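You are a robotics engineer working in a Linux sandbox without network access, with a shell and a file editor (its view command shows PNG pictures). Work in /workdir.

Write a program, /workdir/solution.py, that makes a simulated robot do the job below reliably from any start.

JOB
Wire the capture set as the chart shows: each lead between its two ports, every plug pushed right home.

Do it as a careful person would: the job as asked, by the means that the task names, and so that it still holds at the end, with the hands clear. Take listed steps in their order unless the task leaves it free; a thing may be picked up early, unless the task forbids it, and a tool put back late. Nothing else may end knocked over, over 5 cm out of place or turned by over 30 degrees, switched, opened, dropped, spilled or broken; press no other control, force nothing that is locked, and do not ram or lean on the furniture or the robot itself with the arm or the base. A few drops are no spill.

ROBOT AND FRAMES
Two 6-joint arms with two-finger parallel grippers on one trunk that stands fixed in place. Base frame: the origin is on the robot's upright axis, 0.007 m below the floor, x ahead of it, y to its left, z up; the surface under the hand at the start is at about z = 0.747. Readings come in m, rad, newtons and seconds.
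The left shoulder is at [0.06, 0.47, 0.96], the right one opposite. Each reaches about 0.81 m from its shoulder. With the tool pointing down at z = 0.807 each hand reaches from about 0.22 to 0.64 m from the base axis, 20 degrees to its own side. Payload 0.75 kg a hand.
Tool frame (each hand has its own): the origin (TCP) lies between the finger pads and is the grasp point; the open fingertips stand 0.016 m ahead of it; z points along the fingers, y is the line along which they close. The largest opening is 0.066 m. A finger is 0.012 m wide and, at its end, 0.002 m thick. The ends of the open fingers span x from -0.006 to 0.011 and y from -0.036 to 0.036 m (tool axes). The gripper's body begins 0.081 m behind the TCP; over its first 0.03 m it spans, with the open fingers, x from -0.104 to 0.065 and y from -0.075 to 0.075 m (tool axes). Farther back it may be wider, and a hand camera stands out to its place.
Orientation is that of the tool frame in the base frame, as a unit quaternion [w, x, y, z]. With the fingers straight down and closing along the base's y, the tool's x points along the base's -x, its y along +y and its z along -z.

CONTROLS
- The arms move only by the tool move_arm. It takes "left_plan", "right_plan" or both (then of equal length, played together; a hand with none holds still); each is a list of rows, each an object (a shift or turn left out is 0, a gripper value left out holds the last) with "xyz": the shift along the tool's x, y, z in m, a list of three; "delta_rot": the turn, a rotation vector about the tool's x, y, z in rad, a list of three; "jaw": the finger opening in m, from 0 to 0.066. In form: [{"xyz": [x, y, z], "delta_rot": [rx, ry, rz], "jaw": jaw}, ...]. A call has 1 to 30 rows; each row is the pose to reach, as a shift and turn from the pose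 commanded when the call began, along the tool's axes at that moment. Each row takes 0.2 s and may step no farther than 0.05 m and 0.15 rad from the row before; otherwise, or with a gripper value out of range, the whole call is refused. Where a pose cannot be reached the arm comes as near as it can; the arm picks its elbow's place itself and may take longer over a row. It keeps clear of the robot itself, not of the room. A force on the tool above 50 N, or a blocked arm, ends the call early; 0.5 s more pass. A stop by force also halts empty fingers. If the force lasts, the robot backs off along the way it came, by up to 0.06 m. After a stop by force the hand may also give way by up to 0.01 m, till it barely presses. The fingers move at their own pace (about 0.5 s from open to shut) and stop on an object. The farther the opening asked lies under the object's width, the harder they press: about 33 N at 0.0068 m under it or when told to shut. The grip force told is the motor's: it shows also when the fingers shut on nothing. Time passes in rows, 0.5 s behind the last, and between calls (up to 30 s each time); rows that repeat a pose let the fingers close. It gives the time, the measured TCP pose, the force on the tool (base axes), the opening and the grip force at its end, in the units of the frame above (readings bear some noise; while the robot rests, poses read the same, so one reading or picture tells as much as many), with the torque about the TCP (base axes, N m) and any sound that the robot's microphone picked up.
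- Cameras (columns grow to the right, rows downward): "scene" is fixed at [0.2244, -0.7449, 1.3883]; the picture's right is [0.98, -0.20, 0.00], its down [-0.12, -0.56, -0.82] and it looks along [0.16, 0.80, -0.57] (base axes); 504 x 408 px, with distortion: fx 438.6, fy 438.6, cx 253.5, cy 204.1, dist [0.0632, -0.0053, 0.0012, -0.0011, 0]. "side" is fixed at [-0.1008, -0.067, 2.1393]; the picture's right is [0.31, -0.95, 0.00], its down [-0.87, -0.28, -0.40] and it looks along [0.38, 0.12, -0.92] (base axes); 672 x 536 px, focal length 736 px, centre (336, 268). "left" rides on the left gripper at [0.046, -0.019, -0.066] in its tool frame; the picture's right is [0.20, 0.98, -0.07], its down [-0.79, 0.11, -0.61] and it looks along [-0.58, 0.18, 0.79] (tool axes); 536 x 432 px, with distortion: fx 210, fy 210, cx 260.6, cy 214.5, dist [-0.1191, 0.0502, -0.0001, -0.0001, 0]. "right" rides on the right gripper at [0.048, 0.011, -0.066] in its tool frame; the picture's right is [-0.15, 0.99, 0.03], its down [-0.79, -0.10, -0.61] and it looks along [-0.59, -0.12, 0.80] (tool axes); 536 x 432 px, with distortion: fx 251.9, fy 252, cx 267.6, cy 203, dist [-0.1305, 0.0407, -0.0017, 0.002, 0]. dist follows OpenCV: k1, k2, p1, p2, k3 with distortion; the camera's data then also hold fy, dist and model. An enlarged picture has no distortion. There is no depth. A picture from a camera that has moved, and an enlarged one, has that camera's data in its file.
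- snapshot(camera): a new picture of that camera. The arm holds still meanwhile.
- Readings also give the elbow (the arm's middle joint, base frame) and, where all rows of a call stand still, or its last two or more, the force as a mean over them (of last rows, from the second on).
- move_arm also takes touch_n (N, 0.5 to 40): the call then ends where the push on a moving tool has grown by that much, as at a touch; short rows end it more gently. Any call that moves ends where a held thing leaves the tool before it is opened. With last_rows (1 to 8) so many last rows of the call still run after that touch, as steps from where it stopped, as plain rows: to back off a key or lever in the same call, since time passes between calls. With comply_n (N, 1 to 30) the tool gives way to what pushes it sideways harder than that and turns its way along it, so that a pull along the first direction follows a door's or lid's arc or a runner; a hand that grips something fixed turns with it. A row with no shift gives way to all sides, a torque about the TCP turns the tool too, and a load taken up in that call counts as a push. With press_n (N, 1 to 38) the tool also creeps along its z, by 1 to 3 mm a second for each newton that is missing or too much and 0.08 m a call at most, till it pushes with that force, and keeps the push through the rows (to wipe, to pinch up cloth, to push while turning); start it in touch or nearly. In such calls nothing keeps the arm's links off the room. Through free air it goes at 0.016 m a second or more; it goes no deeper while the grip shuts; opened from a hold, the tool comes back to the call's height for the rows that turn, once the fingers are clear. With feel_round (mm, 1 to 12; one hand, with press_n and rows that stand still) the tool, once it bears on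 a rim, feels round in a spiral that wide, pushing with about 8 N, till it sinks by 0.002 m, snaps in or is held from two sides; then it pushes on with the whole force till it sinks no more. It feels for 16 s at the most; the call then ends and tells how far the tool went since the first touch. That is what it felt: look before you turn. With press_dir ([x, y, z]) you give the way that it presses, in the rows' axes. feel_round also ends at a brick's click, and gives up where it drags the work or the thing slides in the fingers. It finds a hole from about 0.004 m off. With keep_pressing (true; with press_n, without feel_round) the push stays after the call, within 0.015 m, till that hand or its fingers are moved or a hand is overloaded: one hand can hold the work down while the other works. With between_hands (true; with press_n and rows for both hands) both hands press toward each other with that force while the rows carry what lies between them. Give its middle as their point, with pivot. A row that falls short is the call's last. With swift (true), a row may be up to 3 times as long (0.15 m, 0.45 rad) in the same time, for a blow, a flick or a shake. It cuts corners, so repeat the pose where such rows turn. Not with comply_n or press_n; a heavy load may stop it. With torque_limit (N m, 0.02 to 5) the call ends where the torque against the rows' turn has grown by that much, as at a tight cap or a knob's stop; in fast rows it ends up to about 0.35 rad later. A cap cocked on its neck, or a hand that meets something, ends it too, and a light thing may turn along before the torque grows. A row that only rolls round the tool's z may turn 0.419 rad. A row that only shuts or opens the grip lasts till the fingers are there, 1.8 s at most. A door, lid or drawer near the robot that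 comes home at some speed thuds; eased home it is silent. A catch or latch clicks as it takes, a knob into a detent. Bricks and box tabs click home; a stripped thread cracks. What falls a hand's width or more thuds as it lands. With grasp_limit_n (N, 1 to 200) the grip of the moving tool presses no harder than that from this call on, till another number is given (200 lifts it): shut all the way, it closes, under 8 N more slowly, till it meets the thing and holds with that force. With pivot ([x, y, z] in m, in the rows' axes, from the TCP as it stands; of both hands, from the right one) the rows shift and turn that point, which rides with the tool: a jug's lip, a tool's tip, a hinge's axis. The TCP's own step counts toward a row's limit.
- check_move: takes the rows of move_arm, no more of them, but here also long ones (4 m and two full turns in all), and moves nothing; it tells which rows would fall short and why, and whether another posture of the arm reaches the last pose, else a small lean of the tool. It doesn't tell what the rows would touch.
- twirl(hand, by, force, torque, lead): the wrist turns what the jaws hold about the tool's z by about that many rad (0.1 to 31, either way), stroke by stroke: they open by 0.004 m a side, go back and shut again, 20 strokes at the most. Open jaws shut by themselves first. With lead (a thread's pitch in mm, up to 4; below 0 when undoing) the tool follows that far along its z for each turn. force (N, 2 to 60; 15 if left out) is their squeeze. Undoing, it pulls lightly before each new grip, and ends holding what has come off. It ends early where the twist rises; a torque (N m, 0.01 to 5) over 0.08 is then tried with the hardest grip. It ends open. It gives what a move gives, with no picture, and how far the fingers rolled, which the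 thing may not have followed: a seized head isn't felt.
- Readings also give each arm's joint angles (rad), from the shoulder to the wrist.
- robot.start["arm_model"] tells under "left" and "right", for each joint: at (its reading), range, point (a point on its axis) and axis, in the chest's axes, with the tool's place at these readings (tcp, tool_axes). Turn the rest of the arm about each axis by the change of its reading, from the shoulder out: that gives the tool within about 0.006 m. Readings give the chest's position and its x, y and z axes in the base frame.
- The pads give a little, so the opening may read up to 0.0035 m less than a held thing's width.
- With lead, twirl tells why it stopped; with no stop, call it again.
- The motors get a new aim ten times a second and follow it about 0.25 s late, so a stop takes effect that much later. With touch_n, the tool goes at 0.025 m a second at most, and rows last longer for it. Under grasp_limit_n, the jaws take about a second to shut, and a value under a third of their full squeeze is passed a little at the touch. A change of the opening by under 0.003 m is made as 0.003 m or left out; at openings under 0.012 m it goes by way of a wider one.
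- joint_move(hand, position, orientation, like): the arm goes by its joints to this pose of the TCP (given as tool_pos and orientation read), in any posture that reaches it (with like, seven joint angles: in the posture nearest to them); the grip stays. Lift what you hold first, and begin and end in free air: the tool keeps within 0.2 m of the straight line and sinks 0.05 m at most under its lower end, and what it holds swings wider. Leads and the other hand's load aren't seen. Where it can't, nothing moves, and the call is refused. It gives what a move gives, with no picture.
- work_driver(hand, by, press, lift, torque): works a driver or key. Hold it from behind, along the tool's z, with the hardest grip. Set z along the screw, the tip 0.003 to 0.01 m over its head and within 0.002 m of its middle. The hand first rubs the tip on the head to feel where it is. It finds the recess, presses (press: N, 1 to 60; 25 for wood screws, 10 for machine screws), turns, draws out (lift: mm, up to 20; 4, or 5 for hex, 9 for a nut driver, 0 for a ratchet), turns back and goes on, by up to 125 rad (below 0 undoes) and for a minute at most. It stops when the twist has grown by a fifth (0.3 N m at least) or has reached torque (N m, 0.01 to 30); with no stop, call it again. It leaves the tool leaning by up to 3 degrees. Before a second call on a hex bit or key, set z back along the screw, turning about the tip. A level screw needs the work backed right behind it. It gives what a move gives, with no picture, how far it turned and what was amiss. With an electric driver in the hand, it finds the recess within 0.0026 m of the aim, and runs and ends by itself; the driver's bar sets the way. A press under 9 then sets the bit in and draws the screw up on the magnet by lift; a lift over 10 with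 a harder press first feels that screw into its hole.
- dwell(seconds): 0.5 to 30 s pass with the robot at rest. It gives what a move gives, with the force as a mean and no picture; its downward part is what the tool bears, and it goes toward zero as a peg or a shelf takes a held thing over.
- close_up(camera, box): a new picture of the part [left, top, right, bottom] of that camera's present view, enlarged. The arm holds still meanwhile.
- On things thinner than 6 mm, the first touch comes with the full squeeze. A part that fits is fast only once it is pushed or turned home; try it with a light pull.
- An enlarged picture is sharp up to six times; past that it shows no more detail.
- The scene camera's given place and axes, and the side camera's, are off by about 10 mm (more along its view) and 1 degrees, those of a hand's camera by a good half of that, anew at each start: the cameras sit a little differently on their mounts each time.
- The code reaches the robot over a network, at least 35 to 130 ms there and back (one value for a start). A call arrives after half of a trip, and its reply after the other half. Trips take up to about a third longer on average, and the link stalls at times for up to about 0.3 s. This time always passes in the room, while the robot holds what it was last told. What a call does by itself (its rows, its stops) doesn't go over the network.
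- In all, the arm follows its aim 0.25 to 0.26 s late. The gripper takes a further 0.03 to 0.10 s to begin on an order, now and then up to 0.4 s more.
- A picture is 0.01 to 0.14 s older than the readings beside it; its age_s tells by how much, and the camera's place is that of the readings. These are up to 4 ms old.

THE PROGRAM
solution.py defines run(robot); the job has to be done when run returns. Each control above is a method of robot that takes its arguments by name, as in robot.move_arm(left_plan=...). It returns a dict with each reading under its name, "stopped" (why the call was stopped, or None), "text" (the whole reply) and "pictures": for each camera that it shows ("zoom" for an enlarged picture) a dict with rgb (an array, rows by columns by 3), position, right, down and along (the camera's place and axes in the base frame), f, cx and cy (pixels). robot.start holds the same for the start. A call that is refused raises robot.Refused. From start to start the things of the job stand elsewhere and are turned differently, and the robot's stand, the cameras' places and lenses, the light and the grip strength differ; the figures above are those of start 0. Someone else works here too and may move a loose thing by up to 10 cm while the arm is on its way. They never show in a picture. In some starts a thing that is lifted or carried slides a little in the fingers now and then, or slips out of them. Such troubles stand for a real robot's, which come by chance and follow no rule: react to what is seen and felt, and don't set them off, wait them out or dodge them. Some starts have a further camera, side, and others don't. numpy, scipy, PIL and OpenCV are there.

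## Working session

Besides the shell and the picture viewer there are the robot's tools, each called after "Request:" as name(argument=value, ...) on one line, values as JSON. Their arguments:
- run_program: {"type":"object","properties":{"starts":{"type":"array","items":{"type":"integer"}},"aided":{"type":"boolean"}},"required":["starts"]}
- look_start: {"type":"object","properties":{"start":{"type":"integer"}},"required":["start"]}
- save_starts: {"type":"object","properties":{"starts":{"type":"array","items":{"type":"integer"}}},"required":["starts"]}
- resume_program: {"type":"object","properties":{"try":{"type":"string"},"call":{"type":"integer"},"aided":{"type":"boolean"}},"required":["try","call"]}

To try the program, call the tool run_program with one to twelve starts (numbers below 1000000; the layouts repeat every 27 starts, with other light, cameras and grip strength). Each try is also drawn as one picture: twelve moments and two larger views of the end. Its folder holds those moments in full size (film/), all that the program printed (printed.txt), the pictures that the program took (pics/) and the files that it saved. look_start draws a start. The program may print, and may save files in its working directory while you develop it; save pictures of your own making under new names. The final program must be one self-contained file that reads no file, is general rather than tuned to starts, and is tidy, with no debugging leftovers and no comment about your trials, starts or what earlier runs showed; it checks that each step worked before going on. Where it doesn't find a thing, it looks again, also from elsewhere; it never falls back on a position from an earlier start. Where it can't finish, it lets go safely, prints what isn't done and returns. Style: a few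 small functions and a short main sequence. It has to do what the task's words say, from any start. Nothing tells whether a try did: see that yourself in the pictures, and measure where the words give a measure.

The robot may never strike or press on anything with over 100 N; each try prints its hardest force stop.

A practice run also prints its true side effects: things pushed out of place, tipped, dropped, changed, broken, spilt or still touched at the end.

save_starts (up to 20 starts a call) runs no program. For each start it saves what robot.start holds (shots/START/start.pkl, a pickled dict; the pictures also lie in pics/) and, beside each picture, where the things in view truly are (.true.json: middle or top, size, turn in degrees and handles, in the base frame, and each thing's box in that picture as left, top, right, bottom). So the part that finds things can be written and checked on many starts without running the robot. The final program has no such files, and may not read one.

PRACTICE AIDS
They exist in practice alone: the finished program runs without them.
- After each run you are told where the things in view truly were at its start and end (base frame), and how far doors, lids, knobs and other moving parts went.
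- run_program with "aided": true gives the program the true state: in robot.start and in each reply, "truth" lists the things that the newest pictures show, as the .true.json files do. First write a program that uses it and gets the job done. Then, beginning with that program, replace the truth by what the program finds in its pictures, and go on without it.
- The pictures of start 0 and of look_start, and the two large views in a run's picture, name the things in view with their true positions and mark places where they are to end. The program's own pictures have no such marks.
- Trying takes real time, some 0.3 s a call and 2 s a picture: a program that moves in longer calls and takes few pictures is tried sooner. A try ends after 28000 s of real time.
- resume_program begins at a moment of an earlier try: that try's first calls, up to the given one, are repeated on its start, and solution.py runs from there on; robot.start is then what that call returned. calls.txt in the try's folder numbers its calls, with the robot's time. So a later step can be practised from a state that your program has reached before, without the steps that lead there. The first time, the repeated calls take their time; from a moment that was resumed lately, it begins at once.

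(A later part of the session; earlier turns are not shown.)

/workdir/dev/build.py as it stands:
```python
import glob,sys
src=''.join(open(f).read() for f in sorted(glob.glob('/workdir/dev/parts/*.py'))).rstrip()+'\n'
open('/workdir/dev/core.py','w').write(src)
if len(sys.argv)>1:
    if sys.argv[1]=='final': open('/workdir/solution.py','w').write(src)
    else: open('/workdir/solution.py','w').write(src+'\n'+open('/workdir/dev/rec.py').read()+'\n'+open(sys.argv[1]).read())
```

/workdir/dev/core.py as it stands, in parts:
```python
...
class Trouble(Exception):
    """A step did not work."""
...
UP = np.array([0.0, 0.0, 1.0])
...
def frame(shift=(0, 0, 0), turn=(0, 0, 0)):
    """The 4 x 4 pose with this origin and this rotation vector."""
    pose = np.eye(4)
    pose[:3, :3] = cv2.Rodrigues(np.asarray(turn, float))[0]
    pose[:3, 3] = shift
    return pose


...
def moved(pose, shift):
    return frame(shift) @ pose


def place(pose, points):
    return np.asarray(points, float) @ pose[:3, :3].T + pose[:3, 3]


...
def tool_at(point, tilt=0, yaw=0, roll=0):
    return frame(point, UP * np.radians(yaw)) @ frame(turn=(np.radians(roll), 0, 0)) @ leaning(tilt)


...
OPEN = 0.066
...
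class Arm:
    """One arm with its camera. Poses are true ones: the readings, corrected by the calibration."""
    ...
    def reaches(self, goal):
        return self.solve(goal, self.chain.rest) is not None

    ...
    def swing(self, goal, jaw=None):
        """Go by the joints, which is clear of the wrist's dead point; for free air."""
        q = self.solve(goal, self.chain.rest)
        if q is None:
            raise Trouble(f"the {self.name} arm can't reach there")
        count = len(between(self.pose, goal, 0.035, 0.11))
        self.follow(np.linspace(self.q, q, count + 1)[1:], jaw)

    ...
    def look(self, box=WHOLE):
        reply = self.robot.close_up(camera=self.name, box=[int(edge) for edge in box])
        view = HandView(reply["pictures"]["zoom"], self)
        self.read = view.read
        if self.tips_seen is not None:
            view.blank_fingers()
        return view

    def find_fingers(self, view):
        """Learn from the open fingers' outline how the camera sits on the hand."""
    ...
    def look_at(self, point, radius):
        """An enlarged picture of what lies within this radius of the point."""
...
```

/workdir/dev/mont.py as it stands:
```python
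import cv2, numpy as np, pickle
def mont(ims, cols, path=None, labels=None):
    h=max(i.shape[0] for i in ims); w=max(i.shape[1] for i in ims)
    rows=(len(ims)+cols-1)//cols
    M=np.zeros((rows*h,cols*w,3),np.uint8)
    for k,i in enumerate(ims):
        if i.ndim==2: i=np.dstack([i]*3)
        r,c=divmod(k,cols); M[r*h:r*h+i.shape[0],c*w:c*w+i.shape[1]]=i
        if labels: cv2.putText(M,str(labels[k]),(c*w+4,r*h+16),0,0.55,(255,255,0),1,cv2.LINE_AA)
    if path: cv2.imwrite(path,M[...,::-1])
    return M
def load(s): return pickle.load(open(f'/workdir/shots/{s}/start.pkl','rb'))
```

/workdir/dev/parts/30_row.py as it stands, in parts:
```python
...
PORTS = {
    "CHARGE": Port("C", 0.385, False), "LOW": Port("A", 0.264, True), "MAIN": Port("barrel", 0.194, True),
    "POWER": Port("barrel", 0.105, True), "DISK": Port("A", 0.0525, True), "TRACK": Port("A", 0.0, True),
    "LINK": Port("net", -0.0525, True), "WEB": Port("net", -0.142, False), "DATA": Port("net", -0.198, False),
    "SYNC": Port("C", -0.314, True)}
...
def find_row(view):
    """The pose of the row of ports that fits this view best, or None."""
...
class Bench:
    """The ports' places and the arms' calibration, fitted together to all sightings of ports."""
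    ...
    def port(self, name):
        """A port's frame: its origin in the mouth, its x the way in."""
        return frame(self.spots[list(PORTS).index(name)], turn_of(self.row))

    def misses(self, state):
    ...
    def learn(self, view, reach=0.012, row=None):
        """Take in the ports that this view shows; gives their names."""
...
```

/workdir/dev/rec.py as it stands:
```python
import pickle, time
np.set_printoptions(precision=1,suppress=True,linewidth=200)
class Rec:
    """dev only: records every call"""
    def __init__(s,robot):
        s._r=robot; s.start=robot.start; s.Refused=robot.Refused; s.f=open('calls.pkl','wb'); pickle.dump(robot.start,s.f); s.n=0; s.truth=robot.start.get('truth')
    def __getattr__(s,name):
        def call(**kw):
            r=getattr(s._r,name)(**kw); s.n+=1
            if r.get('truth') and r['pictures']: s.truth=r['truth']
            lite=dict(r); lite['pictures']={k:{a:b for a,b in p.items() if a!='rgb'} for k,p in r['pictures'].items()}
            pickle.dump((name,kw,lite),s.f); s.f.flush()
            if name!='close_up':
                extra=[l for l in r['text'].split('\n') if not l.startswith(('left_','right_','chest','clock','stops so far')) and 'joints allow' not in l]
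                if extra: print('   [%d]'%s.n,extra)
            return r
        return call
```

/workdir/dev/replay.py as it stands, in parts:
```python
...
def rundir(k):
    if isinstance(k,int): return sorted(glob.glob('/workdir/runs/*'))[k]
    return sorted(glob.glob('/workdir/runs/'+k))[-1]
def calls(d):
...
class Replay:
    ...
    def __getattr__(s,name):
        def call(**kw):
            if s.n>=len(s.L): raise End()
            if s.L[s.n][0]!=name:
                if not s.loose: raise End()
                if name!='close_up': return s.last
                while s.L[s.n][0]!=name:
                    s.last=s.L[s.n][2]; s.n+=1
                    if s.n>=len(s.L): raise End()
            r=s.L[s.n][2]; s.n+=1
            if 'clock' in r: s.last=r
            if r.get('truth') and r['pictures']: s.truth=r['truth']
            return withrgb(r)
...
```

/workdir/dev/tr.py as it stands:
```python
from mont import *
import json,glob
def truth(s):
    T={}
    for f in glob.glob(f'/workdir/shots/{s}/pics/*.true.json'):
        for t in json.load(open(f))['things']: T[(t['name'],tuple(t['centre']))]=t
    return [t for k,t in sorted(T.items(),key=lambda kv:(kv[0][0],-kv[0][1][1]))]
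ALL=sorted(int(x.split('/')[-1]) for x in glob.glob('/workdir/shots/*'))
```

View /workdir/view/a.png

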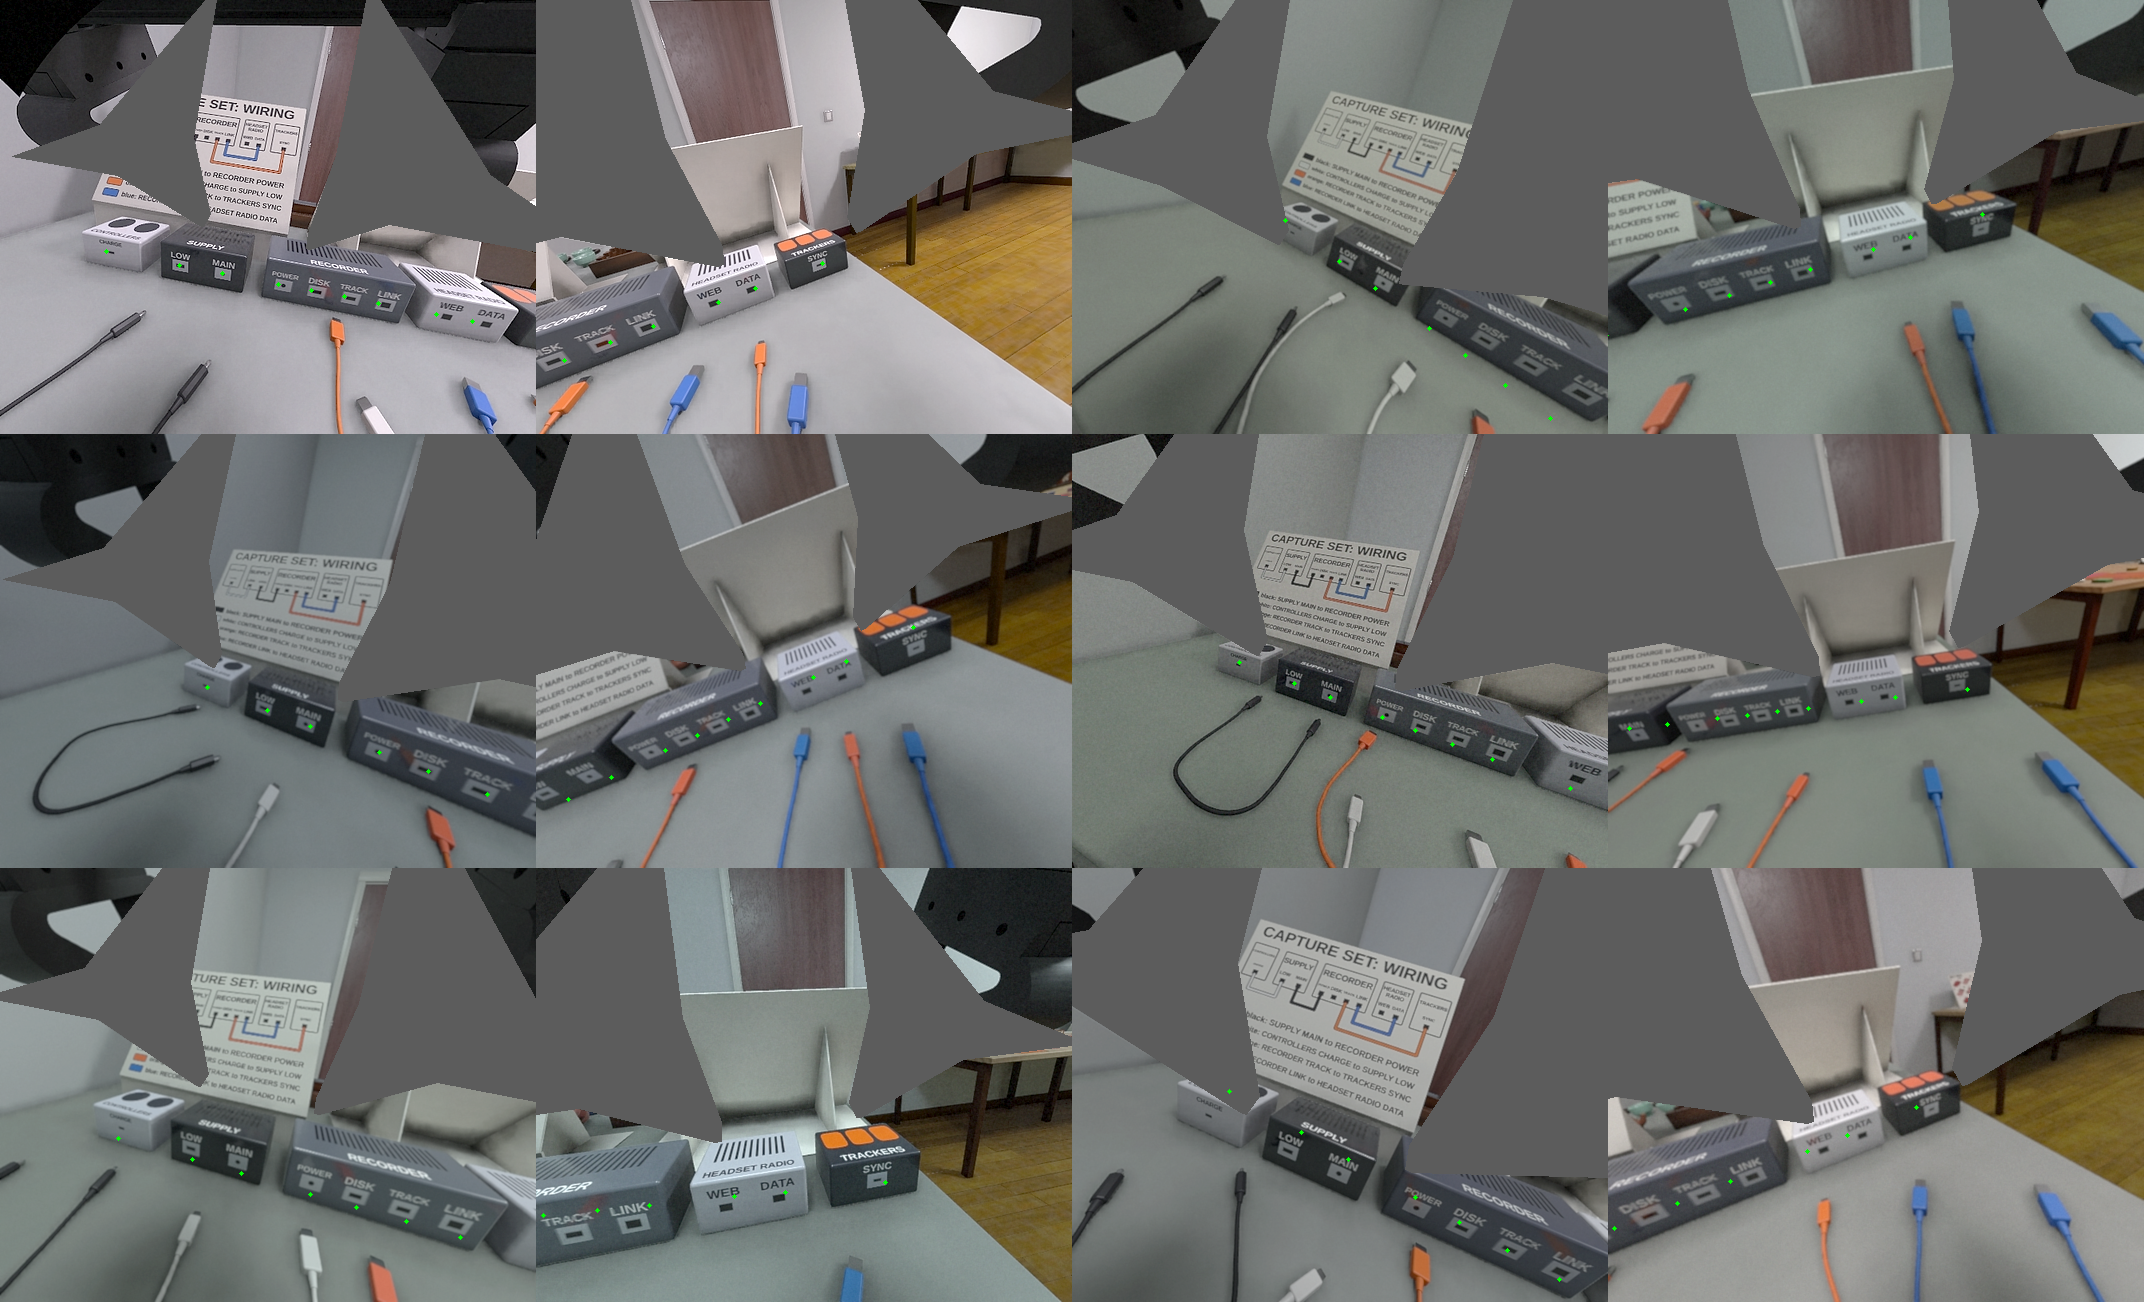

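```bash
cd /workdir/dev && sed -i '/print(round(float(best), 2))/d' parts/30_row.py && cat > parts/35_calib.py <<'E'
def retire(arm):
    arm.swing(tool_at((0.3, 0.42 * arm.side, 0.98)), OPEN)


def first_reachable(arm, poses):
    return next((pose for pose in poses if arm.reaches(pose)), None)


def tilts_near(tilt):
    return sorted(range(-10, 45, 5), key=lambda other: abs(other - tilt))


def get_bearings(arm, bench):
    """Find the fingers and the row of ports with this arm's camera, from further places if need be."""
    places = [(0.33, 0.04 + y * arm.side) for y in (0.17, 0.11, 0.23, 0.28, 0.14)]
    for x, y in places:
        arm.swing(tool_at((x + 0.02, y, 0.87)), OPEN)
        arm.find_fingers(arm.look_at(place(arm.pose, (0, 0, 0.01)), 0.045))
        if arm.tips_seen is not None:
            break
    else:
        raise Trouble(f"the {arm.name} camera doesn't show the fingers")
    good = 0
    for (x, y), (z, tilt) in zip(places, itertools.cycle([(0.92, 35), (0.88, 20)])):
        arm.swing(first_reachable(arm, (tool_at((x, y, z), t) for t in tilts_near(tilt))))
        view = arm.look()
        row = find_row(view)
        good += row is not None and len(bench.learn(view, 0.015, row)) >= 3
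        if good == 2:
            return
    raise Trouble(f"the {arm.name} camera doesn't show the ports")


def calibrate(arm, bench):
    """Look at the ports on this arm's side from all round, and from where a plug will go in."""
    get_bearings(arm, bench)
    names = [name for name in PORTS if bench.port(name)[1, 3] * arm.side > -0.03][::-arm.side]
    slants = itertools.cycle([(35, 25, 12), (0, -25, 12), (35, -25, -12), (0, 25, -12)])
    far = [(name, (-0.1, 0, 0.065), *slant) for name, slant in zip(names, slants)]
    near = [(name, (-0.035, 0, 0.014), 20, 0, 0) for name in names[::-1]]
    for name, offset, tilt, yaw, roll in far + near:
        facing = bench.port(name) @ frame(turn=UP * np.radians(yaw))
        pose = first_reachable(arm, (facing @ tool_at(offset, t, 0, roll) for t in tilts_near(tilt)))
        if pose is not None:
            arm.swing(moved(pose, (-0.015, 0, 0.015)))
            arm.swing(pose)
            view = arm.look() if yaw else arm.look_at(bench.port(name)[:3, 3], 0.035)
            print(name, yaw, bench.learn(view, 0.02 if yaw else 0.008), arm.offsets * 1000)
    arm.swing(moved(arm.pose, (-0.02, 0, 0.06)))


E
cat > exp2.py <<'E'
def true_plugs(robot):
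    out=[]
    for t in robot.all_truth.values():
        if t['name'].endswith('plug'): out.append(t)
    return out
def run(robot):
    robot=Rec(robot)
    L,R=Arm(robot,'left'),Arm(robot,'right'); B=Bench([L,R])
    retire(R)
    for a in (L,R):
        calibrate(a,B); retire(a)
    print(B.state*1000, B.misses(B.state).std(), B.table)
    r=robot.snapshot(camera='scene')
    P=[t for t in r['truth'] if t['name'].endswith('plug')]
    print(P[0])
    for a in (L,R):
        for t in sorted(P,key=lambda t:t['centre'][1]):
            c=np.array(t['centre'])
            if c[1]*a.side<0: continue
            yaw=(t['yaw']+90+180)%360-180
            for tilt,off,dy in ((20,(0,0,0.04),0),(0,(0,0,0.035),30*a.side)):
                pose=first_reachable(a,(tool_at(c+off,k,yaw+dy) for k in tilts_near(tilt)))
                if pose is None: continue
                a.swing(moved(pose,UP*0.02)); a.swing(pose); a.look_at(c,0.035)
        retire(a); print(a.lag*1000)
E
python3 build.py exp2.py; python3 -c "
from tr import *
print(truth(0)[1])"
```

```text
{'name': 'black plug', 'centre': [0.444, 0.443, 0.753], 'size': [0.012, 0.012, 0.048], 'yaw': -99.0, 'tilt': 90, 'foot_top_z': [0.746, 0.759], 'box': [331, 167, 345, 188]}
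```

Request:
run_program(starts=[0,1,2,12,13,17], aided=true)

```text
start 0: the program ran to its end; ended at 155 s after 131 calls; force stops 0; side effects: none; picture: runs/010_start0/film.png
truly, at the start (base frame, m): black lead middle [0.34, 0.405, 0.749]; black plug middle [0.444, 0.443, 0.753], turned -99.0 degrees; black plug middle [0.426, 0.335, 0.753], turned -99.0 degrees; white lead middle [0.298, 0.177, 0.748]; white plug middle [0.396, 0.231, 0.751], turned -92.0 degrees; white plug middle [0.391, 0.112, 0.752], turned -94.0 degrees; orange lead middle [0.301, 0.094, 0.749]; orange plug middle [0.422, 0.194, 0.752], turned -93.0 degrees; orange plug middle [0.398, -0.024, 0.751], turned -96.0 degrees; blue lead middle [0.355, -0.248, 0.749]; blue plug middle [0.464, -0.209, 0.753], turned -101.0 degrees; blue plug middle [0.44, -0.327, 0.753], turned -101.0 degrees; wiring chart middle [0.737, 0.354, 0.915], turned -89.0 degrees
truly, at the end (base frame, m): black lead middle [0.34, 0.405, 0.749]; black plug middle [0.444, 0.443, 0.753], turned -99.0 degrees; black plug middle [0.426, 0.335, 0.753], turned -99.0 degrees; white lead middle [0.298, 0.177, 0.748]; white plug middle [0.396, 0.231, 0.751], turned -92.0 degrees; white plug middle [0.391, 0.112, 0.752], turned -94.0 degrees; orange lead middle [0.301, 0.094, 0.749]; orange plug middle [0.422, 0.194, 0.752], turned -93.0 degrees; orange plug middle [0.398, -0.024, 0.751], turned -96.0 degrees; blue lead middle [0.355, -0.248, 0.749]; blue plug middle [0.464, -0.209, 0.753], turned -101.0 degrees; blue plug middle [0.44, -0.327, 0.753], turned -101.0 degrees; wiring chart middle [0.737, 0.354, 0.915], turned -89.0 degrees
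TRACK -25 ['MAIN', 'DISK', 'TRACK'] [  2.3  -7.5  -1.6  -8.8   4.2 -10.7]
DISK -25 ['DISK', 'TRACK'] [  1.3   0.3  -4.4  -5.3   1.5 -12.4]
POWER 25 ['MAIN', 'POWER', 'DISK'] [ 3.3  8.7 -6.2 -4.5  1.3 -8.7]
MAIN 25 ['LOW', 'MAIN'] [ 3.5  9.5 -7.3 -5.5  0.7 -8.7]
LOW -25 ['LOW'] [ 3.2  8.6 -7.7 -5.4  0.5 -7.9]
CHARGE -25 ['CHARGE'] [ 3.3  8.6 -7.8 -5.4  0.5 -7.9]
CHARGE 0 ['CHARGE'] [ 3.6  7.7 -8.1 -5.2  1.3 -8.7]
LOW 0 ['LOW'] [ 5.8 10.1 -8.  -5.4  0.8 -7.4]
MAIN 0 ['MAIN'] [ 5.   9.8 -7.8 -5.7  0.8 -7.4]
POWER 0 ['POWER'] [ 4.7 10.4 -7.8 -5.7  0.5 -7.2]
DISK 0 ['DISK'] [ 5.8 11.4 -7.9 -5.6  0.2 -7.2]
TRACK 0 ['TRACK'] [ 6.  11.3 -7.9 -5.5  0.1 -7. ]
LINK 0 ['LINK'] [ 5.7 10.9 -7.8 -5.5  0.1 -7.2]
LINK 25 ['TRACK', 'LINK'] [ 13.3  -0.5  -0.8 -28.1  -8.2  30.5]
WEB -25 ['WEB', 'DATA'] [ 12.8  -2.1  -1.5 -29.9  -7.9  28.2]
DATA -25 ['DATA', 'SYNC'] [ 13.   -1.7  -2.3 -29.2  -7.7  27.9]
SYNC 25 ['SYNC'] [ 12.8  -4.7  -1.1 -30.1  -6.8  25.7]
SYNC 0 ['SYNC'] [ 12.9  -4.7  -0.9 -30.6  -7.   26.3]
DATA 0 ['DATA'] [ 12.6  -4.2  -1.7 -31.   -6.8  25.6]
WEB 0 ['WEB'] [ 12.6  -4.   -1.9 -30.9  -6.8  25.5]
LINK 0 ['LINK'] [ 12.6  -3.9  -2.1 -31.   -6.7  25.4]
[  3.    2.   -6.7  -5.9   2.1  -7.1  -2.4   3.7   5.2   5.5  -2.7  -5.8  12.6  -3.9  -2.1 -31.   -6.7  25.4   2.3   2.8  -0.1  -2.5  -2.2   0.2   3.   14.8  10.8  22.7   9.4   0.4   0.3  -0.3   0.
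   2.5  -0.1   0.2   3.3  -0.1  -0.1  -3.6  -0.   -0.4  -2.8  -0.1  -0.3  -1.9  -0.   -0.   -0.7   0.1  -0.2   0.3   0.2  -0.3   0.9   0.4   0.8   1.7   0. ] 0.4092618160808288 0.7507671931231368
   [81] ['taken']
{'name': 'black plug', 'centre': [0.444, 0.443, 0.753], 'size': [0.012, 0.012, 0.048], 'yaw': -99.0, 'tilt': 90, 'foot_top_z': [0.746, 0.759]}
[[ -1.8 -18.6  -7.6 -12.4  -7.3  10.6]
 [  6.6   8.2  10.8   0.8   0.3   8. ]]
[[  1.3 -22.2  -4.3 -14.   -0.1   3.3]
 [  3.3   9.1   0.1  -6.5   4.7   6.8]]

start 1: the program ran to its end; ended at 157 s after 127 calls; force stops 0; side effects: none; picture: runs/010_start1/film.png
truly, at the start (base frame, m): black lead middle [0.284, 0.356, 0.733]; black plug middle [0.391, 0.385, 0.736], turned -105.0 degrees; black plug middle [0.362, 0.279, 0.736], turned -105.0 degrees; white lead middle [0.263, 0.109, 0.732]; white plug middle [0.316, 0.208, 0.734], turned -60.0 degrees; white plug middle [0.377, 0.105, 0.735], turned -59.0 degrees; orange lead middle [0.346, 0.033, 0.734]; orange plug middle [0.468, 0.128, 0.735], turned -96.0 degrees; orange plug middle [0.44, -0.09, 0.734], turned -97.0 degrees; blue lead middle [0.314, -0.028, 0.733]; blue plug middle [0.429, -0.011, 0.737], turned -111.0 degrees; blue plug middle [0.381, -0.121, 0.737], turned -113.0 degrees; wiring chart middle [0.677, 0.443, 0.898], turned -84.0 degrees; tea tray leaflet middle [0.735, -0.049, 0.861], turned 96.0 degrees
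truly, at the end (base frame, m): black lead middle [0.284, 0.356, 0.733]; black plug middle [0.391, 0.385, 0.736], turned -105.0 degrees; black plug middle [0.362, 0.279, 0.736], turned -105.0 degrees; white lead middle [0.263, 0.109, 0.732]; white plug middle [0.316, 0.208, 0.734], turned -60.0 degrees; white plug middle [0.377, 0.105, 0.735], turned -59.0 degrees; orange lead middle [0.346, 0.033, 0.734]; orange plug middle [0.468, 0.128, 0.735], turned -96.0 degrees; orange plug middle [0.44, -0.09, 0.734], turned -97.0 degrees; blue lead middle [0.314, -0.028, 0.733]; blue plug middle [0.429, -0.011, 0.737], turned -111.0 degrees; blue plug middle [0.381, -0.121, 0.737], turned -113.0 degrees; wiring chart middle [0.677, 0.443, 0.898], turned -84.0 degrees
TRACK -25 ['MAIN', 'DISK', 'TRACK'] [  4.9  -3.9  -0.6  24.2 -14.5 -20.8]
DISK -25 ['MAIN', 'DISK'] [  4.9  -2.4  -0.3  22.9 -14.5 -19. ]
POWER 25 ['MAIN', 'POWER', 'LINK', 'WEB'] [  5.5  -3.5  -1.1  22.9 -13.2 -19.6]
MAIN 25 ['LOW', 'MAIN', 'POWER', 'DISK'] [  7.8  -4.8  -4.2  20.8 -13.  -24.9]
LOW -25 ['LOW'] [  6.4  -4.2  -4.   21.6 -13.4 -24. ]
CHARGE -25 ['CHARGE', 'LOW'] [  6.4  -5.   -4.1  21.3 -13.3 -24.3]
CHARGE 0 ['CHARGE'] [  6.7  -4.2  -3.8  21.3 -13.5 -24.1]
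LOW 0 ['LOW'] [  7.3  -1.   -3.9  21.4 -14.4 -22.5]
MAIN 0 ['MAIN'] [  6.9   0.3  -3.7  21.4 -15.  -21.9]
POWER 0 ['POWER'] [  6.3   0.5  -3.6  21.3 -15.  -21.7]
DISK 0 ['DISK'] [  6.6   1.2  -3.7  21.3 -15.2 -21.4]
TRACK 0 ['TRACK'] [  6.7   1.5  -3.8  21.4 -15.3 -21.2]
LINK 0 ['LINK'] [  7.3   0.7  -3.9  21.3 -15.  -21.5]
WEB 25 ['WEB', 'SYNC'] [-13.9  -8.5   7.7  27.7 -22.8 -13.3]
DATA -25 ['TRACK', 'LINK', 'WEB', 'DATA'] [-13.8  -2.6  -2.7  27.4 -19.8 -18.1]
SYNC -25 ['DATA', 'SYNC'] [-13.   -4.   -0.5  25.7 -20.2 -14.5]
SYNC 0 ['SYNC'] [-12.5  -4.2   0.8  26.6 -21.2 -13.3]
DATA 0 ['DATA'] [-12.3  -5.3   2.3  26.4 -21.7 -12.5]
WEB 0 ['WEB'] [-12.   -6.9   5.3  26.  -23.  -10.4]
[ -9.2  -3.   -3.8  21.3 -14.  -22.4  -1.7   3.9 -16.5  -3.1  -1.3   6.6 -12.   -6.9   5.3  26.  -23.  -10.4  -4.9  -2.3   1.1  -2.3  -3.4  -5.2 -24.7  89.9  -6.  105.3   9.3   0.3   0.7  -0.2  -0.4
   2.6   0.4   0.    3.3   0.2   0.1  -4.1   0.4  -0.   -3.1   0.3  -0.1  -2.1   0.6  -0.1  -0.7   0.5   0.5   0.8  -0.9  -0.4   1.3  -0.3   0.1   1.6  -0.9] 0.4633421475744074 0.7340096274706275
   [77] ['taken']
{'name': 'black plug', 'centre': [0.391, 0.385, 0.736], 'size': [0.012, 0.012, 0.048], 'yaw': -105.0, 'tilt': 90, 'foot_top_z': [0.73, 0.742]}
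[[ -1.9 -17.7  -4.    2.1  -4.   -0.4]
 [  4.    9.6   9.    7.8   0.6   2.4]]
[[  1.9 -11.8  -7.9  -6.2  -0.8   6.9]
 [  3.2  14.6   3.4  -2.5   3.8   2.6]]

start 2: the program ran to its end; ended at 168 s after 135 calls; force stops 0; side effects: none; picture: runs/010_start2/film.png
truly, at the start (base frame, m): black lead middle [0.302, 0.327, 0.747]; black plug middle [0.391, 0.391, 0.751], turned -84.0 degrees; black plug middle [0.402, 0.282, 0.751], turned -84.0 degrees; white lead middle [0.351, 0.224, 0.747]; white plug middle [0.468, 0.245, 0.749], turned -117.0 degrees; white plug middle [0.414, 0.138, 0.75], turned -117.0 degrees; orange lead middle [0.279, -0.039, 0.747]; orange plug middle [0.401, 0.056, 0.75], turned -97.0 degrees; orange plug middle [0.372, -0.162, 0.749], turned -97.0 degrees; blue lead middle [0.253, -0.224, 0.748]; blue plug middle [0.368, -0.212, 0.752], turned -115.0 degrees; blue plug middle [0.317, -0.321, 0.752], turned -115.0 degrees; tea tray leaflet middle [0.683, -0.212, 0.877], turned 84.0 degrees; wiring chart middle [0.732, 0.298, 0.9], turned -95.0 degrees
truly, at the end (base frame, m): black lead middle [0.302, 0.327, 0.747]; black plug middle [0.391, 0.391, 0.751], turned -84.0 degrees; black plug middle [0.402, 0.282, 0.751], turned -84.0 degrees; white lead middle [0.351, 0.224, 0.747]; white plug middle [0.468, 0.245, 0.749], turned -117.0 degrees; white plug middle [0.414, 0.138, 0.75], turned -117.0 degrees; orange lead middle [0.279, -0.039, 0.747]; orange plug middle [0.401, 0.056, 0.75], turned -97.0 degrees; orange plug middle [0.372, -0.162, 0.749], turned -97.0 degrees; blue lead middle [0.253, -0.224, 0.748]; blue plug middle [0.368, -0.212, 0.752], turned -115.0 degrees; blue plug middle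 [0.317, -0.321, 0.752], turned -115.0 degrees
DISK -25 ['LOW', 'POWER', 'DISK'] [ -5.3 -20.5   2.2  28.9 -42.1  77.8]
POWER -25 ['POWER', 'DISK'] [ -5.5 -19.    2.   29.6 -42.6  77.4]
MAIN 25 ['LOW', 'MAIN', 'TRACK'] [ -4.9 -12.1   1.3  31.6 -41.9  77.8]
LOW 25 ['CHARGE', 'LOW'] [ -4.7 -11.9   0.4  31.4 -41.6  76.4]
CHARGE -25 ['CHARGE'] [ -5.1  -9.8   1.4  32.3 -42.5  77.7]
CHARGE 0 ['CHARGE'] [ -3.8  -8.5   1.4  31.9 -42.6  78.5]
LOW 0 ['LOW'] [ -3.8  -7.9   1.8  31.7 -42.9  78.6]
MAIN 0 ['MAIN'] [ -2.4  -7.6   2.4  31.7 -43.3  79.2]
POWER 0 ['POWER'] [ -2.3  -6.4   2.1  31.8 -43.5  79.6]
DISK 0 ['DISK'] [ -1.8  -5.5   1.9  32.  -43.6  80. ]
TRACK 0 ['TRACK'] [  1.4  -5.2   1.5  32.2 -43.5  79.6]
TRACK 25 ['DISK', 'TRACK', 'WEB'] [-13.7   1.7  -6.1  32.6 -26.8  40. ]
LINK -25 ['POWER', 'TRACK', 'LINK', 'WEB'] [-15.6   2.2  -2.9  34.6 -31.2  42. ]
WEB -25 ['LINK', 'WEB', 'DATA'] [-16.2   3.4  -4.5  35.5 -31.5  40.5]
DATA 25 ['DATA'] [-15.9   4.9  -4.3  37.2 -32.9  42.1]
SYNC 25 ['WEB', 'SYNC'] [-15.7   5.3  -4.8  36.1 -33.2  42.6]
SYNC 0 ['SYNC'] [-15.5   5.6  -4.5  36.2 -33.6  42.9]
DATA 0 ['DATA'] [-15.5   5.5  -4.3  36.1 -33.7  42.8]
WEB 0 ['WEB'] [-15.3   5.3  -4.2  36.2 -33.9  43.1]
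LINK 0 ['LINK'] [-15.4   5.8  -4.5  36.  -33.9  43. ]
TRACK 0 ['TRACK'] [-15.5   6.1  -5.5  35.9 -33.6  42.7]
[  -9.8   -3.2    1.7   32.6  -43.8   79.9   -2.8    9.2   -0.9    5.7   -4.7    0.2  -15.5    6.1   -5.5   35.9  -33.6   42.7   -1.5   -3.4    2.9   -3.8   -4.2   -8.3  -35.3  -29.7    5.9 -111.8
    8.9    0.6    0.2    0.6   -0.3    2.7    0.9    0.     3.3    0.5   -0.2   -4.     0.1   -0.1   -2.9   -0.2    0.3   -1.8   -0.5   -0.1   -0.8   -0.3   -0.7    0.7   -0.1   -0.4    1.    -0.2
    1.     1.5   -0.9] 0.42041882406928055 0.7459480351578136
   [85] ['taken']
{'name': 'black plug', 'centre': [0.391, 0.391, 0.751], 'size': [0.012, 0.012, 0.048], 'yaw': -84.0, 'tilt': 90, 'foot_top_z': [0.745, 0.757]}
[[  1.  -18.2  -3.4 -10.5  -3.3   8.4]
 [  3.8   8.3   7.6  -4.6   3.6   6.3]]
[[  1.5 -13.7  -6.3  -3.7  -2.1   1.9]
 [  0.7  17.4   0.6  -4.1   6.9   1. ]]

start 12: the program ran to its end; ended at 156 s after 131 calls; force stops 0; side effects: none; picture: runs/010_start12/film.png
truly, at the start (base frame, m): black lead middle [0.437, 0.321, 0.738]; black plug middle [0.539, 0.364, 0.742], turned -98.0 degrees; black plug middle [0.525, 0.254, 0.742], turned -97.0 degrees; white lead middle [0.331, 0.128, 0.739]; white plug middle [0.427, 0.181, 0.741], turned -94.0 degrees; white plug middle [0.427, 0.065, 0.741], turned -93.0 degrees; orange lead middle [0.391, 0.118, 0.738]; orange plug middle [0.535, 0.175, 0.741], turned -113.0 degrees; orange plug middle [0.446, -0.026, 0.74], turned -115.0 degrees; blue lead middle [0.309, -0.212, 0.738]; blue plug middle [0.417, -0.171, 0.742], turned -101.0 degrees; blue plug middle [0.395, -0.289, 0.742], turned -100.0 degrees
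truly, at the end (base frame, m): black lead middle [0.437, 0.321, 0.738]; black plug middle [0.539, 0.364, 0.742], turned -98.0 degrees; black plug middle [0.525, 0.254, 0.742], turned -97.0 degrees; white lead middle [0.331, 0.128, 0.739]; white plug middle [0.427, 0.181, 0.741], turned -94.0 degrees; white plug middle [0.427, 0.065, 0.741], turned -93.0 degrees; orange lead middle [0.391, 0.118, 0.738]; orange plug middle [0.535, 0.175, 0.741], turned -113.0 degrees; orange plug middle [0.446, -0.026, 0.74], turned -115.0 degrees; blue lead middle [0.309, -0.212, 0.738]; blue plug middle [0.417, -0.171, 0.742], turned -101.0 degrees; blue plug middle [0.395, -0.289, 0.742], turned -100.0 degrees
TRACK -25 ['DISK', 'TRACK'] [  3.5  15.6 -12.2 -60.5 -15.   74.5]
DISK -25 ['MAIN', 'DISK', 'TRACK'] [  2.8   0.4  -0.4 -75.9  -9.7  84.6]
POWER 25 ['MAIN', 'POWER', 'DISK', 'LINK'] [  2.5   0.3  -0.5 -76.1  -9.3  83.7]
MAIN 25 ['LOW', 'MAIN', 'POWER'] [  2.5   0.1  -0.3 -76.1  -9.4  84.4]
LOW -25 ['LOW'] [  2.5  -1.   -0.7 -75.7  -9.4  85. ]
CHARGE -25 ['CHARGE', 'MAIN'] [  1.9  -3.7  -0.9 -77.   -9.   84.3]
CHARGE 0 ['CHARGE'] [  5.1  -2.5  -0.7 -77.3  -9.1  84.4]
LOW 0 ['LOW'] [  2.9  -1.1  -1.  -77.5  -9.2  85. ]
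MAIN 0 ['MAIN'] [  2.6  -1.1  -0.9 -77.5  -9.2  85.1]
POWER 0 ['POWER'] [  3.   -0.9  -1.  -77.5  -9.2  85.1]
DISK 0 ['DISK'] [  6.   -0.8  -1.2 -77.4  -9.3  85.2]
TRACK 0 ['TRACK'] [  7.7   0.6  -1.7 -77.4  -9.3  85.5]
LINK 0 ['LINK'] [  8.3   2.5  -2.6 -77.1  -9.3  85.8]
LINK 25 ['TRACK', 'LINK', 'DATA'] [ 15.2  -3.9  -1.8 -34.1  15.8  10.9]
WEB -25 ['DISK', 'TRACK', 'WEB', 'DATA'] [ 12.6  -6.2   3.6 -40.    9.9  15.6]
DATA -25 ['DATA', 'SYNC'] [ 13.5  -8.9   5.2 -42.8  11.2  16.4]
SYNC 25 ['SYNC'] [ 14.   -7.5   5.4 -40.   10.   17.3]
SYNC 0 ['SYNC'] [ 14.2  -7.7   5.5 -40.9  10.2  18.2]
DATA 0 ['DATA'] [ 13.7  -7.6   4.9 -41.2  10.5  16.7]
WEB 0 ['WEB'] [ 13.4  -6.7   4.2 -40.5  10.3  15.9]
LINK 0 ['LINK'] [ 13.1  -5.8   3.9 -39.4   9.8  15.9]
[ 34.3  -0.6  -1.  -77.1  -9.5  86.3   1.2  -0.4  -0.8  -1.7  -0.6 -10.6  13.1  -5.8   3.9 -39.4   9.8  15.9   2.4  -3.3   0.1  -1.2   7.4  -4.6  23.6  27.5   0.6 -94.3   9.    0.5  -0.1  -1.    0.3
   2.5  -0.    0.1   3.4   0.2   0.1  -3.6   0.2  -0.9  -2.5   0.8  -0.5  -1.5   0.6  -0.4  -0.7   0.5  -0.2   0.4   0.1  -0.1   0.7  -0.1   1.1   1.4  -1.4] 0.5912670497287912 0.7405907669822454
   [81] ['taken']
{'name': 'black plug', 'centre': [0.539, 0.364, 0.742], 'size': [0.012, 0.012, 0.048], 'yaw': -98.0, 'tilt': 90, 'foot_top_z': [0.736, 0.748]}
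[[ -1.6 -29.9  -7.3 -13.5  -5.6   2. ]
 [  3.4   9.6  -0.9  -4.6   4.2   8.1]]
[[  0.6 -17.9  -0.9 -16.9  -4.7   9. ]
 [  3.1   3.9   6.2  -8.3   1.3   7.4]]

start 13: the program ran to its end; ended at 155 s after 131 calls; force stops 0; side effects: none; picture: runs/010_start13/film.png
truly, at the start (base frame, m): black lead middle [0.291, 0.444, 0.738]; black plug middle [0.369, 0.522, 0.742], turned -75.0 degrees; black plug middle [0.397, 0.416, 0.742], turned -75.0 degrees; white lead middle [0.293, 0.22, 0.738]; white plug middle [0.381, 0.29, 0.74], turned -83.0 degrees; white plug middle [0.396, 0.171, 0.741], turned -83.0 degrees; orange lead middle [0.266, 0.015, 0.738]; orange plug middle [0.39, 0.108, 0.741], turned -99.0 degrees; orange plug middle [0.356, -0.109, 0.74], turned -99.0 degrees; blue lead middle [0.258, -0.18, 0.738]; blue plug middle [0.374, -0.18, 0.742], turned -121.0 degrees; blue plug middle [0.312, -0.282, 0.742], turned -121.0 degrees; wiring chart middle [0.661, 0.382, 0.894], turned -91.0 degrees; tea tray leaflet middle [0.663, -0.113, 0.87], turned 89.0 degrees
truly, at the end (base frame, m): black lead middle [0.291, 0.444, 0.738]; black plug middle [0.369, 0.522, 0.742], turned -75.0 degrees; black plug middle [0.397, 0.416, 0.742], turned -75.0 degrees; white lead middle [0.293, 0.22, 0.738]; white plug middle [0.381, 0.29, 0.74], turned -83.0 degrees; white plug middle [0.396, 0.171, 0.741], turned -83.0 degrees; orange lead middle [0.266, 0.015, 0.738]; orange plug middle [0.39, 0.108, 0.741], turned -99.0 degrees; orange plug middle [0.356, -0.109, 0.74], turned -99.0 degrees; blue lead middle [0.258, -0.18, 0.738]; blue plug middle [0.374, -0.18, 0.742], turned -121.0 degrees; blue plug middle [0.312, -0.282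, 0.742], turned -121.0 degrees; wiring chart middle [0.661, 0.382, 0.894], turned -91.0 degrees
TRACK -25 ['MAIN', 'DISK', 'TRACK'] [ -0.4  -1.7  -0.3 -17.8   7.8  10.2]
DISK -25 ['MAIN', 'DISK', 'TRACK'] [ -0.8  -0.8   0.5 -21.5   7.4  11.3]
POWER 25 ['MAIN', 'POWER', 'DISK', 'LINK'] [ -0.5  -2.6   0.1 -22.7   7.3  10.6]
MAIN 25 ['LOW', 'MAIN', 'POWER'] [ -0.1  -2.6  -2.3 -25.2   7.5   6.1]
LOW -25 ['LOW'] [ -0.4  -2.1  -2.2 -24.1   7.3   7.2]
CHARGE -25 ['CHARGE', 'LOW'] [ -1.1  -6.1  -3.2 -25.4   7.8   6. ]
CHARGE 0 ['CHARGE'] [ -0.5  -5.4  -3.  -25.3   7.7   6. ]
LOW 0 ['LOW'] [  1.6  -1.6  -2.7 -25.2   6.6   7.9]
MAIN 0 ['MAIN'] [  0.7  -0.5  -2.5 -25.3   6.1   8.2]
POWER 0 ['POWER'] [  0.8   0.3  -2.4 -25.3   5.9   8.6]
DISK 0 ['DISK'] [  1.4   1.4  -2.5 -25.3   5.6   9. ]
TRACK 0 ['TRACK'] [  0.9   1.5  -2.7 -25.3   5.6   9. ]
LINK 0 ['LINK'] [  2.2   1.7  -3.3 -25.3   5.8   8.7]
LINK 25 ['POWER', 'TRACK', 'LINK', 'DATA'] [ -6.9  -1.5   0.9  32.9 -17.1 -90.7]
WEB -25 ['WEB', 'DATA'] [ -7.   -1.7   1.4  32.9 -17.6 -91. ]
DATA -25 ['DATA'] [ -6.5  -3.    3.5  33.5 -17.6 -89.2]
SYNC 25 ['SYNC'] [ -6.   -3.8   4.2  33.5 -16.9 -90.4]
SYNC 0 ['SYNC'] [ -6.   -3.9   4.2  33.5 -16.8 -90.2]
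DATA 0 ['DATA'] [ -6.1  -3.7   3.8  33.2 -16.8 -90.7]
WEB 0 ['WEB'] [ -6.4  -2.9   2.7  32.8 -16.8 -91.2]
LINK 0 ['LINK'] [ -6.4  -3.1   3.1  33.1 -16.9 -91.1]
[  4.4   1.9  -2.9 -25.2   5.7   9.1   1.6  -8.4  -6.2  -2.7   6.1   7.9  -6.4  -3.1   3.1  33.1 -16.9 -91.1  -4.3   3.4  -8.5  -6.5  17.2  -6.4 -82.7  53.   -1.8  -5.7   8.7   0.3  -0.1  -0.1  -0.1
   2.4   0.4   0.1   3.5   0.1  -0.1  -3.7   0.4  -0.2  -2.6   0.2  -0.1  -1.5   0.1   0.   -0.6  -0.1  -0.2   0.6  -0.3  -0.3   1.   -0.1   0.5   1.1  -0.5] 0.32064485239261176 0.7381634972792547
   [81] ['taken']
{'name': 'black plug', 'centre': [0.369, 0.522, 0.742], 'size': [0.012, 0.012, 0.048], 'yaw': -75.0, 'tilt': 90, 'foot_top_z': [0.736, 0.748]}
[[ -3.8 -18.2  -8.1 -16.   -9.6  -1.7]
 [  2.6  11.1  10.5  -1.5   4.3  21.6]]
[[  0.6 -15.9  -6.6  -7.6  -2.2   1.4]
 [  2.   17.6   5.1  -4.7   6.3   5.6]]

start 17: the program ran to its end; ended at 162 s after 135 calls; force stops 0; side effects: none; picture: runs/010_start17/film.png
truly, at the start (base frame, m): black lead middle [0.322, 0.322, 0.742]; black plug middle [0.356, 0.428, 0.743], turned -49.0 degrees; black plug middle [0.428, 0.345, 0.743], turned -48.0 degrees; white lead middle [0.286, 0.211, 0.74]; white plug middle [0.383, 0.236, 0.743], turned -117.0 degrees; white plug middle [0.373, 0.14, 0.742], turned -97.0 degrees; orange lead middle [0.347, 0.013, 0.739]; orange plug middle [0.457, 0.143, 0.742], turned -91.0 degrees; orange plug middle [0.453, -0.077, 0.742], turned -91.0 degrees; blue lead middle [0.314, -0.189, 0.74]; blue plug middle [0.429, -0.179, 0.744], turned -116.0 degrees; blue plug middle [0.376, -0.287, 0.744], turned -116.0 degrees; wiring chart middle [0.674, 0.397, 0.897], turned -81.0 degrees; tea tray leaflet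 middle [0.733, -0.085, 0.864], turned 100.0 degrees
truly, at the end (base frame, m): black lead middle [0.322, 0.322, 0.742]; black plug middle [0.356, 0.428, 0.743], turned -49.0 degrees; black plug middle [0.428, 0.345, 0.743], turned -48.0 degrees; white lead middle [0.286, 0.211, 0.74]; white plug middle [0.383, 0.236, 0.743], turned -117.0 degrees; white plug middle [0.373, 0.14, 0.742], turned -97.0 degrees; orange lead middle [0.347, 0.013, 0.739]; orange plug middle [0.457, 0.143, 0.742], turned -91.0 degrees; orange plug middle [0.453, -0.077, 0.742], turned -91.0 degrees; blue lead middle [0.314, -0.189, 0.74]; blue plug middle [0.429, -0.179, 0.744], turned -116.0 degrees; blue plug middle [0.376, -0.287, 0.744], turned -116.0 degrees; wiring chart middle [0.674, 0.397, 0.897], turned -81.0 degrees
TRACK -25 ['MAIN', 'DISK', 'TRACK', 'LINK'] [ 2.2 -8.2  7.5 87.8 -7.9 45.6]
DISK -25 ['DISK', 'TRACK'] [ 1.3 -8.5  7.6 88.1 -7.8 45.3]
POWER 25 ['MAIN', 'POWER', 'DISK'] [ 4.  -3.2  5.7 88.7 -6.7 46.3]
MAIN 25 ['LOW', 'MAIN'] [ 3.1 -3.9  5.1 88.2 -6.8 46. ]
LOW -25 ['LOW'] [ 3.  -3.8  5.3 88.6 -7.1 46.5]
CHARGE -25 ['CHARGE'] [ 3.  -3.   5.4 88.5 -7.3 46.7]
CHARGE 0 ['CHARGE'] [ 4.3 -1.5  4.6 88.5 -7.5 46.2]
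LOW 0 ['LOW'] [ 6.7 -1.3  5.  88.2 -7.6 46.9]
MAIN 0 ['MAIN'] [ 5.2 -1.7  5.1 88.2 -7.5 47.1]
POWER 0 ['POWER'] [ 5.4 -1.5  5.3 88.2 -7.8 47.4]
DISK 0 ['DISK'] [ 6.2 -0.6  5.3 88.2 -8.2 47.7]
TRACK 0 ['TRACK'] [ 5.8 -0.3  5.3 88.2 -8.2 47.8]
LINK 0 ['LINK'] [ 6.  -0.8  5.2 88.2 -8.1 47.6]
LINK 25 ['TRACK', 'LINK', 'DATA'] [-18.5  -2.    6.7  25.   24.2  13. ]
WEB -25 ['DISK', 'WEB', 'DATA'] [-18.4  -2.8   8.   25.   23.7  13.9]
DATA -25 ['DATA', 'SYNC'] [-18.7  -1.9   6.7  25.8  23.8  12.8]
SYNC 25 ['SYNC'] [-18.6  -1.    5.8  26.   23.6  14.3]
SYNC 0 ['SYNC'] [-19.   -1.1   5.6  26.4  23.7  13.4]
DATA 0 ['DATA'] [-19.2  -0.8   4.9  26.2  24.   12.6]
WEB 0 ['WEB'] [-19.2  -0.6   4.7  26.5  23.9  12.5]
LINK 0 ['LINK'] [-19.3  -0.2   3.5  26.9  24.3  11.9]
[-29.3  -1.2   4.4  87.8  -7.8  46.9  -6.2   1.3  11.4  -1.3   5.7  -4.4 -19.3  -0.2   3.5  26.9  24.3  11.9   0.6  -2.9   8.4 -11.9  12.5  -4.5 -27.8  33.8  -2.6 108.6  10.9  -0.3   1.1   0.1  -0.3
   2.5   0.3  -0.2   3.    0.2   0.1  -4.2   0.2   0.5  -3.2  -0.3   0.7  -2.   -0.4   0.6  -0.8  -0.3  -0.2   0.6  -0.1  -0.3   1.3   0.1  -0.5   1.8   0.2] 0.3466348167316112 0.73737786409714
   [85] ['taken']
{'name': 'black plug', 'centre': [0.356, 0.428, 0.743], 'size': [0.012, 0.012, 0.048], 'yaw': -49.0, 'tilt': 90, 'foot_top_z': [0.737, 0.749]}
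[[ -4.6 -18.3  -6.3  -5.7  -3.4  -2.6]
 [  2.8  15.2   9.4  -1.4   5.    9.1]]
[[  4.7 -13.8 -10.2 -10.9  -3.2   9.7]
 [  3.2  17.1  -0.6  -6.7   8.8   9.3]]
```

```bash
cd /workdir/dev && cat > v1.py <<'E'
from replay import *
from mont import *
ims=[]
for s in (0,2,17):
    st,L=calls(rundir('010_start%d'%s))
    k=[c[0] for c in L].index('snapshot')
    P=[c[2]['pictures']['zoom'] for c in L[k:] if c[0]=='close_up']
    for p in P: ims.append(cv2.resize(cv2.imread(p['file'])[::-1,::-1,::-1],None,fx=.48,fy=.48,interpolation=cv2.INTER_AREA))
mont(ims,8,'/workdir/view/a.png')
E
python3 v1.py
```

```text
(no output)
```

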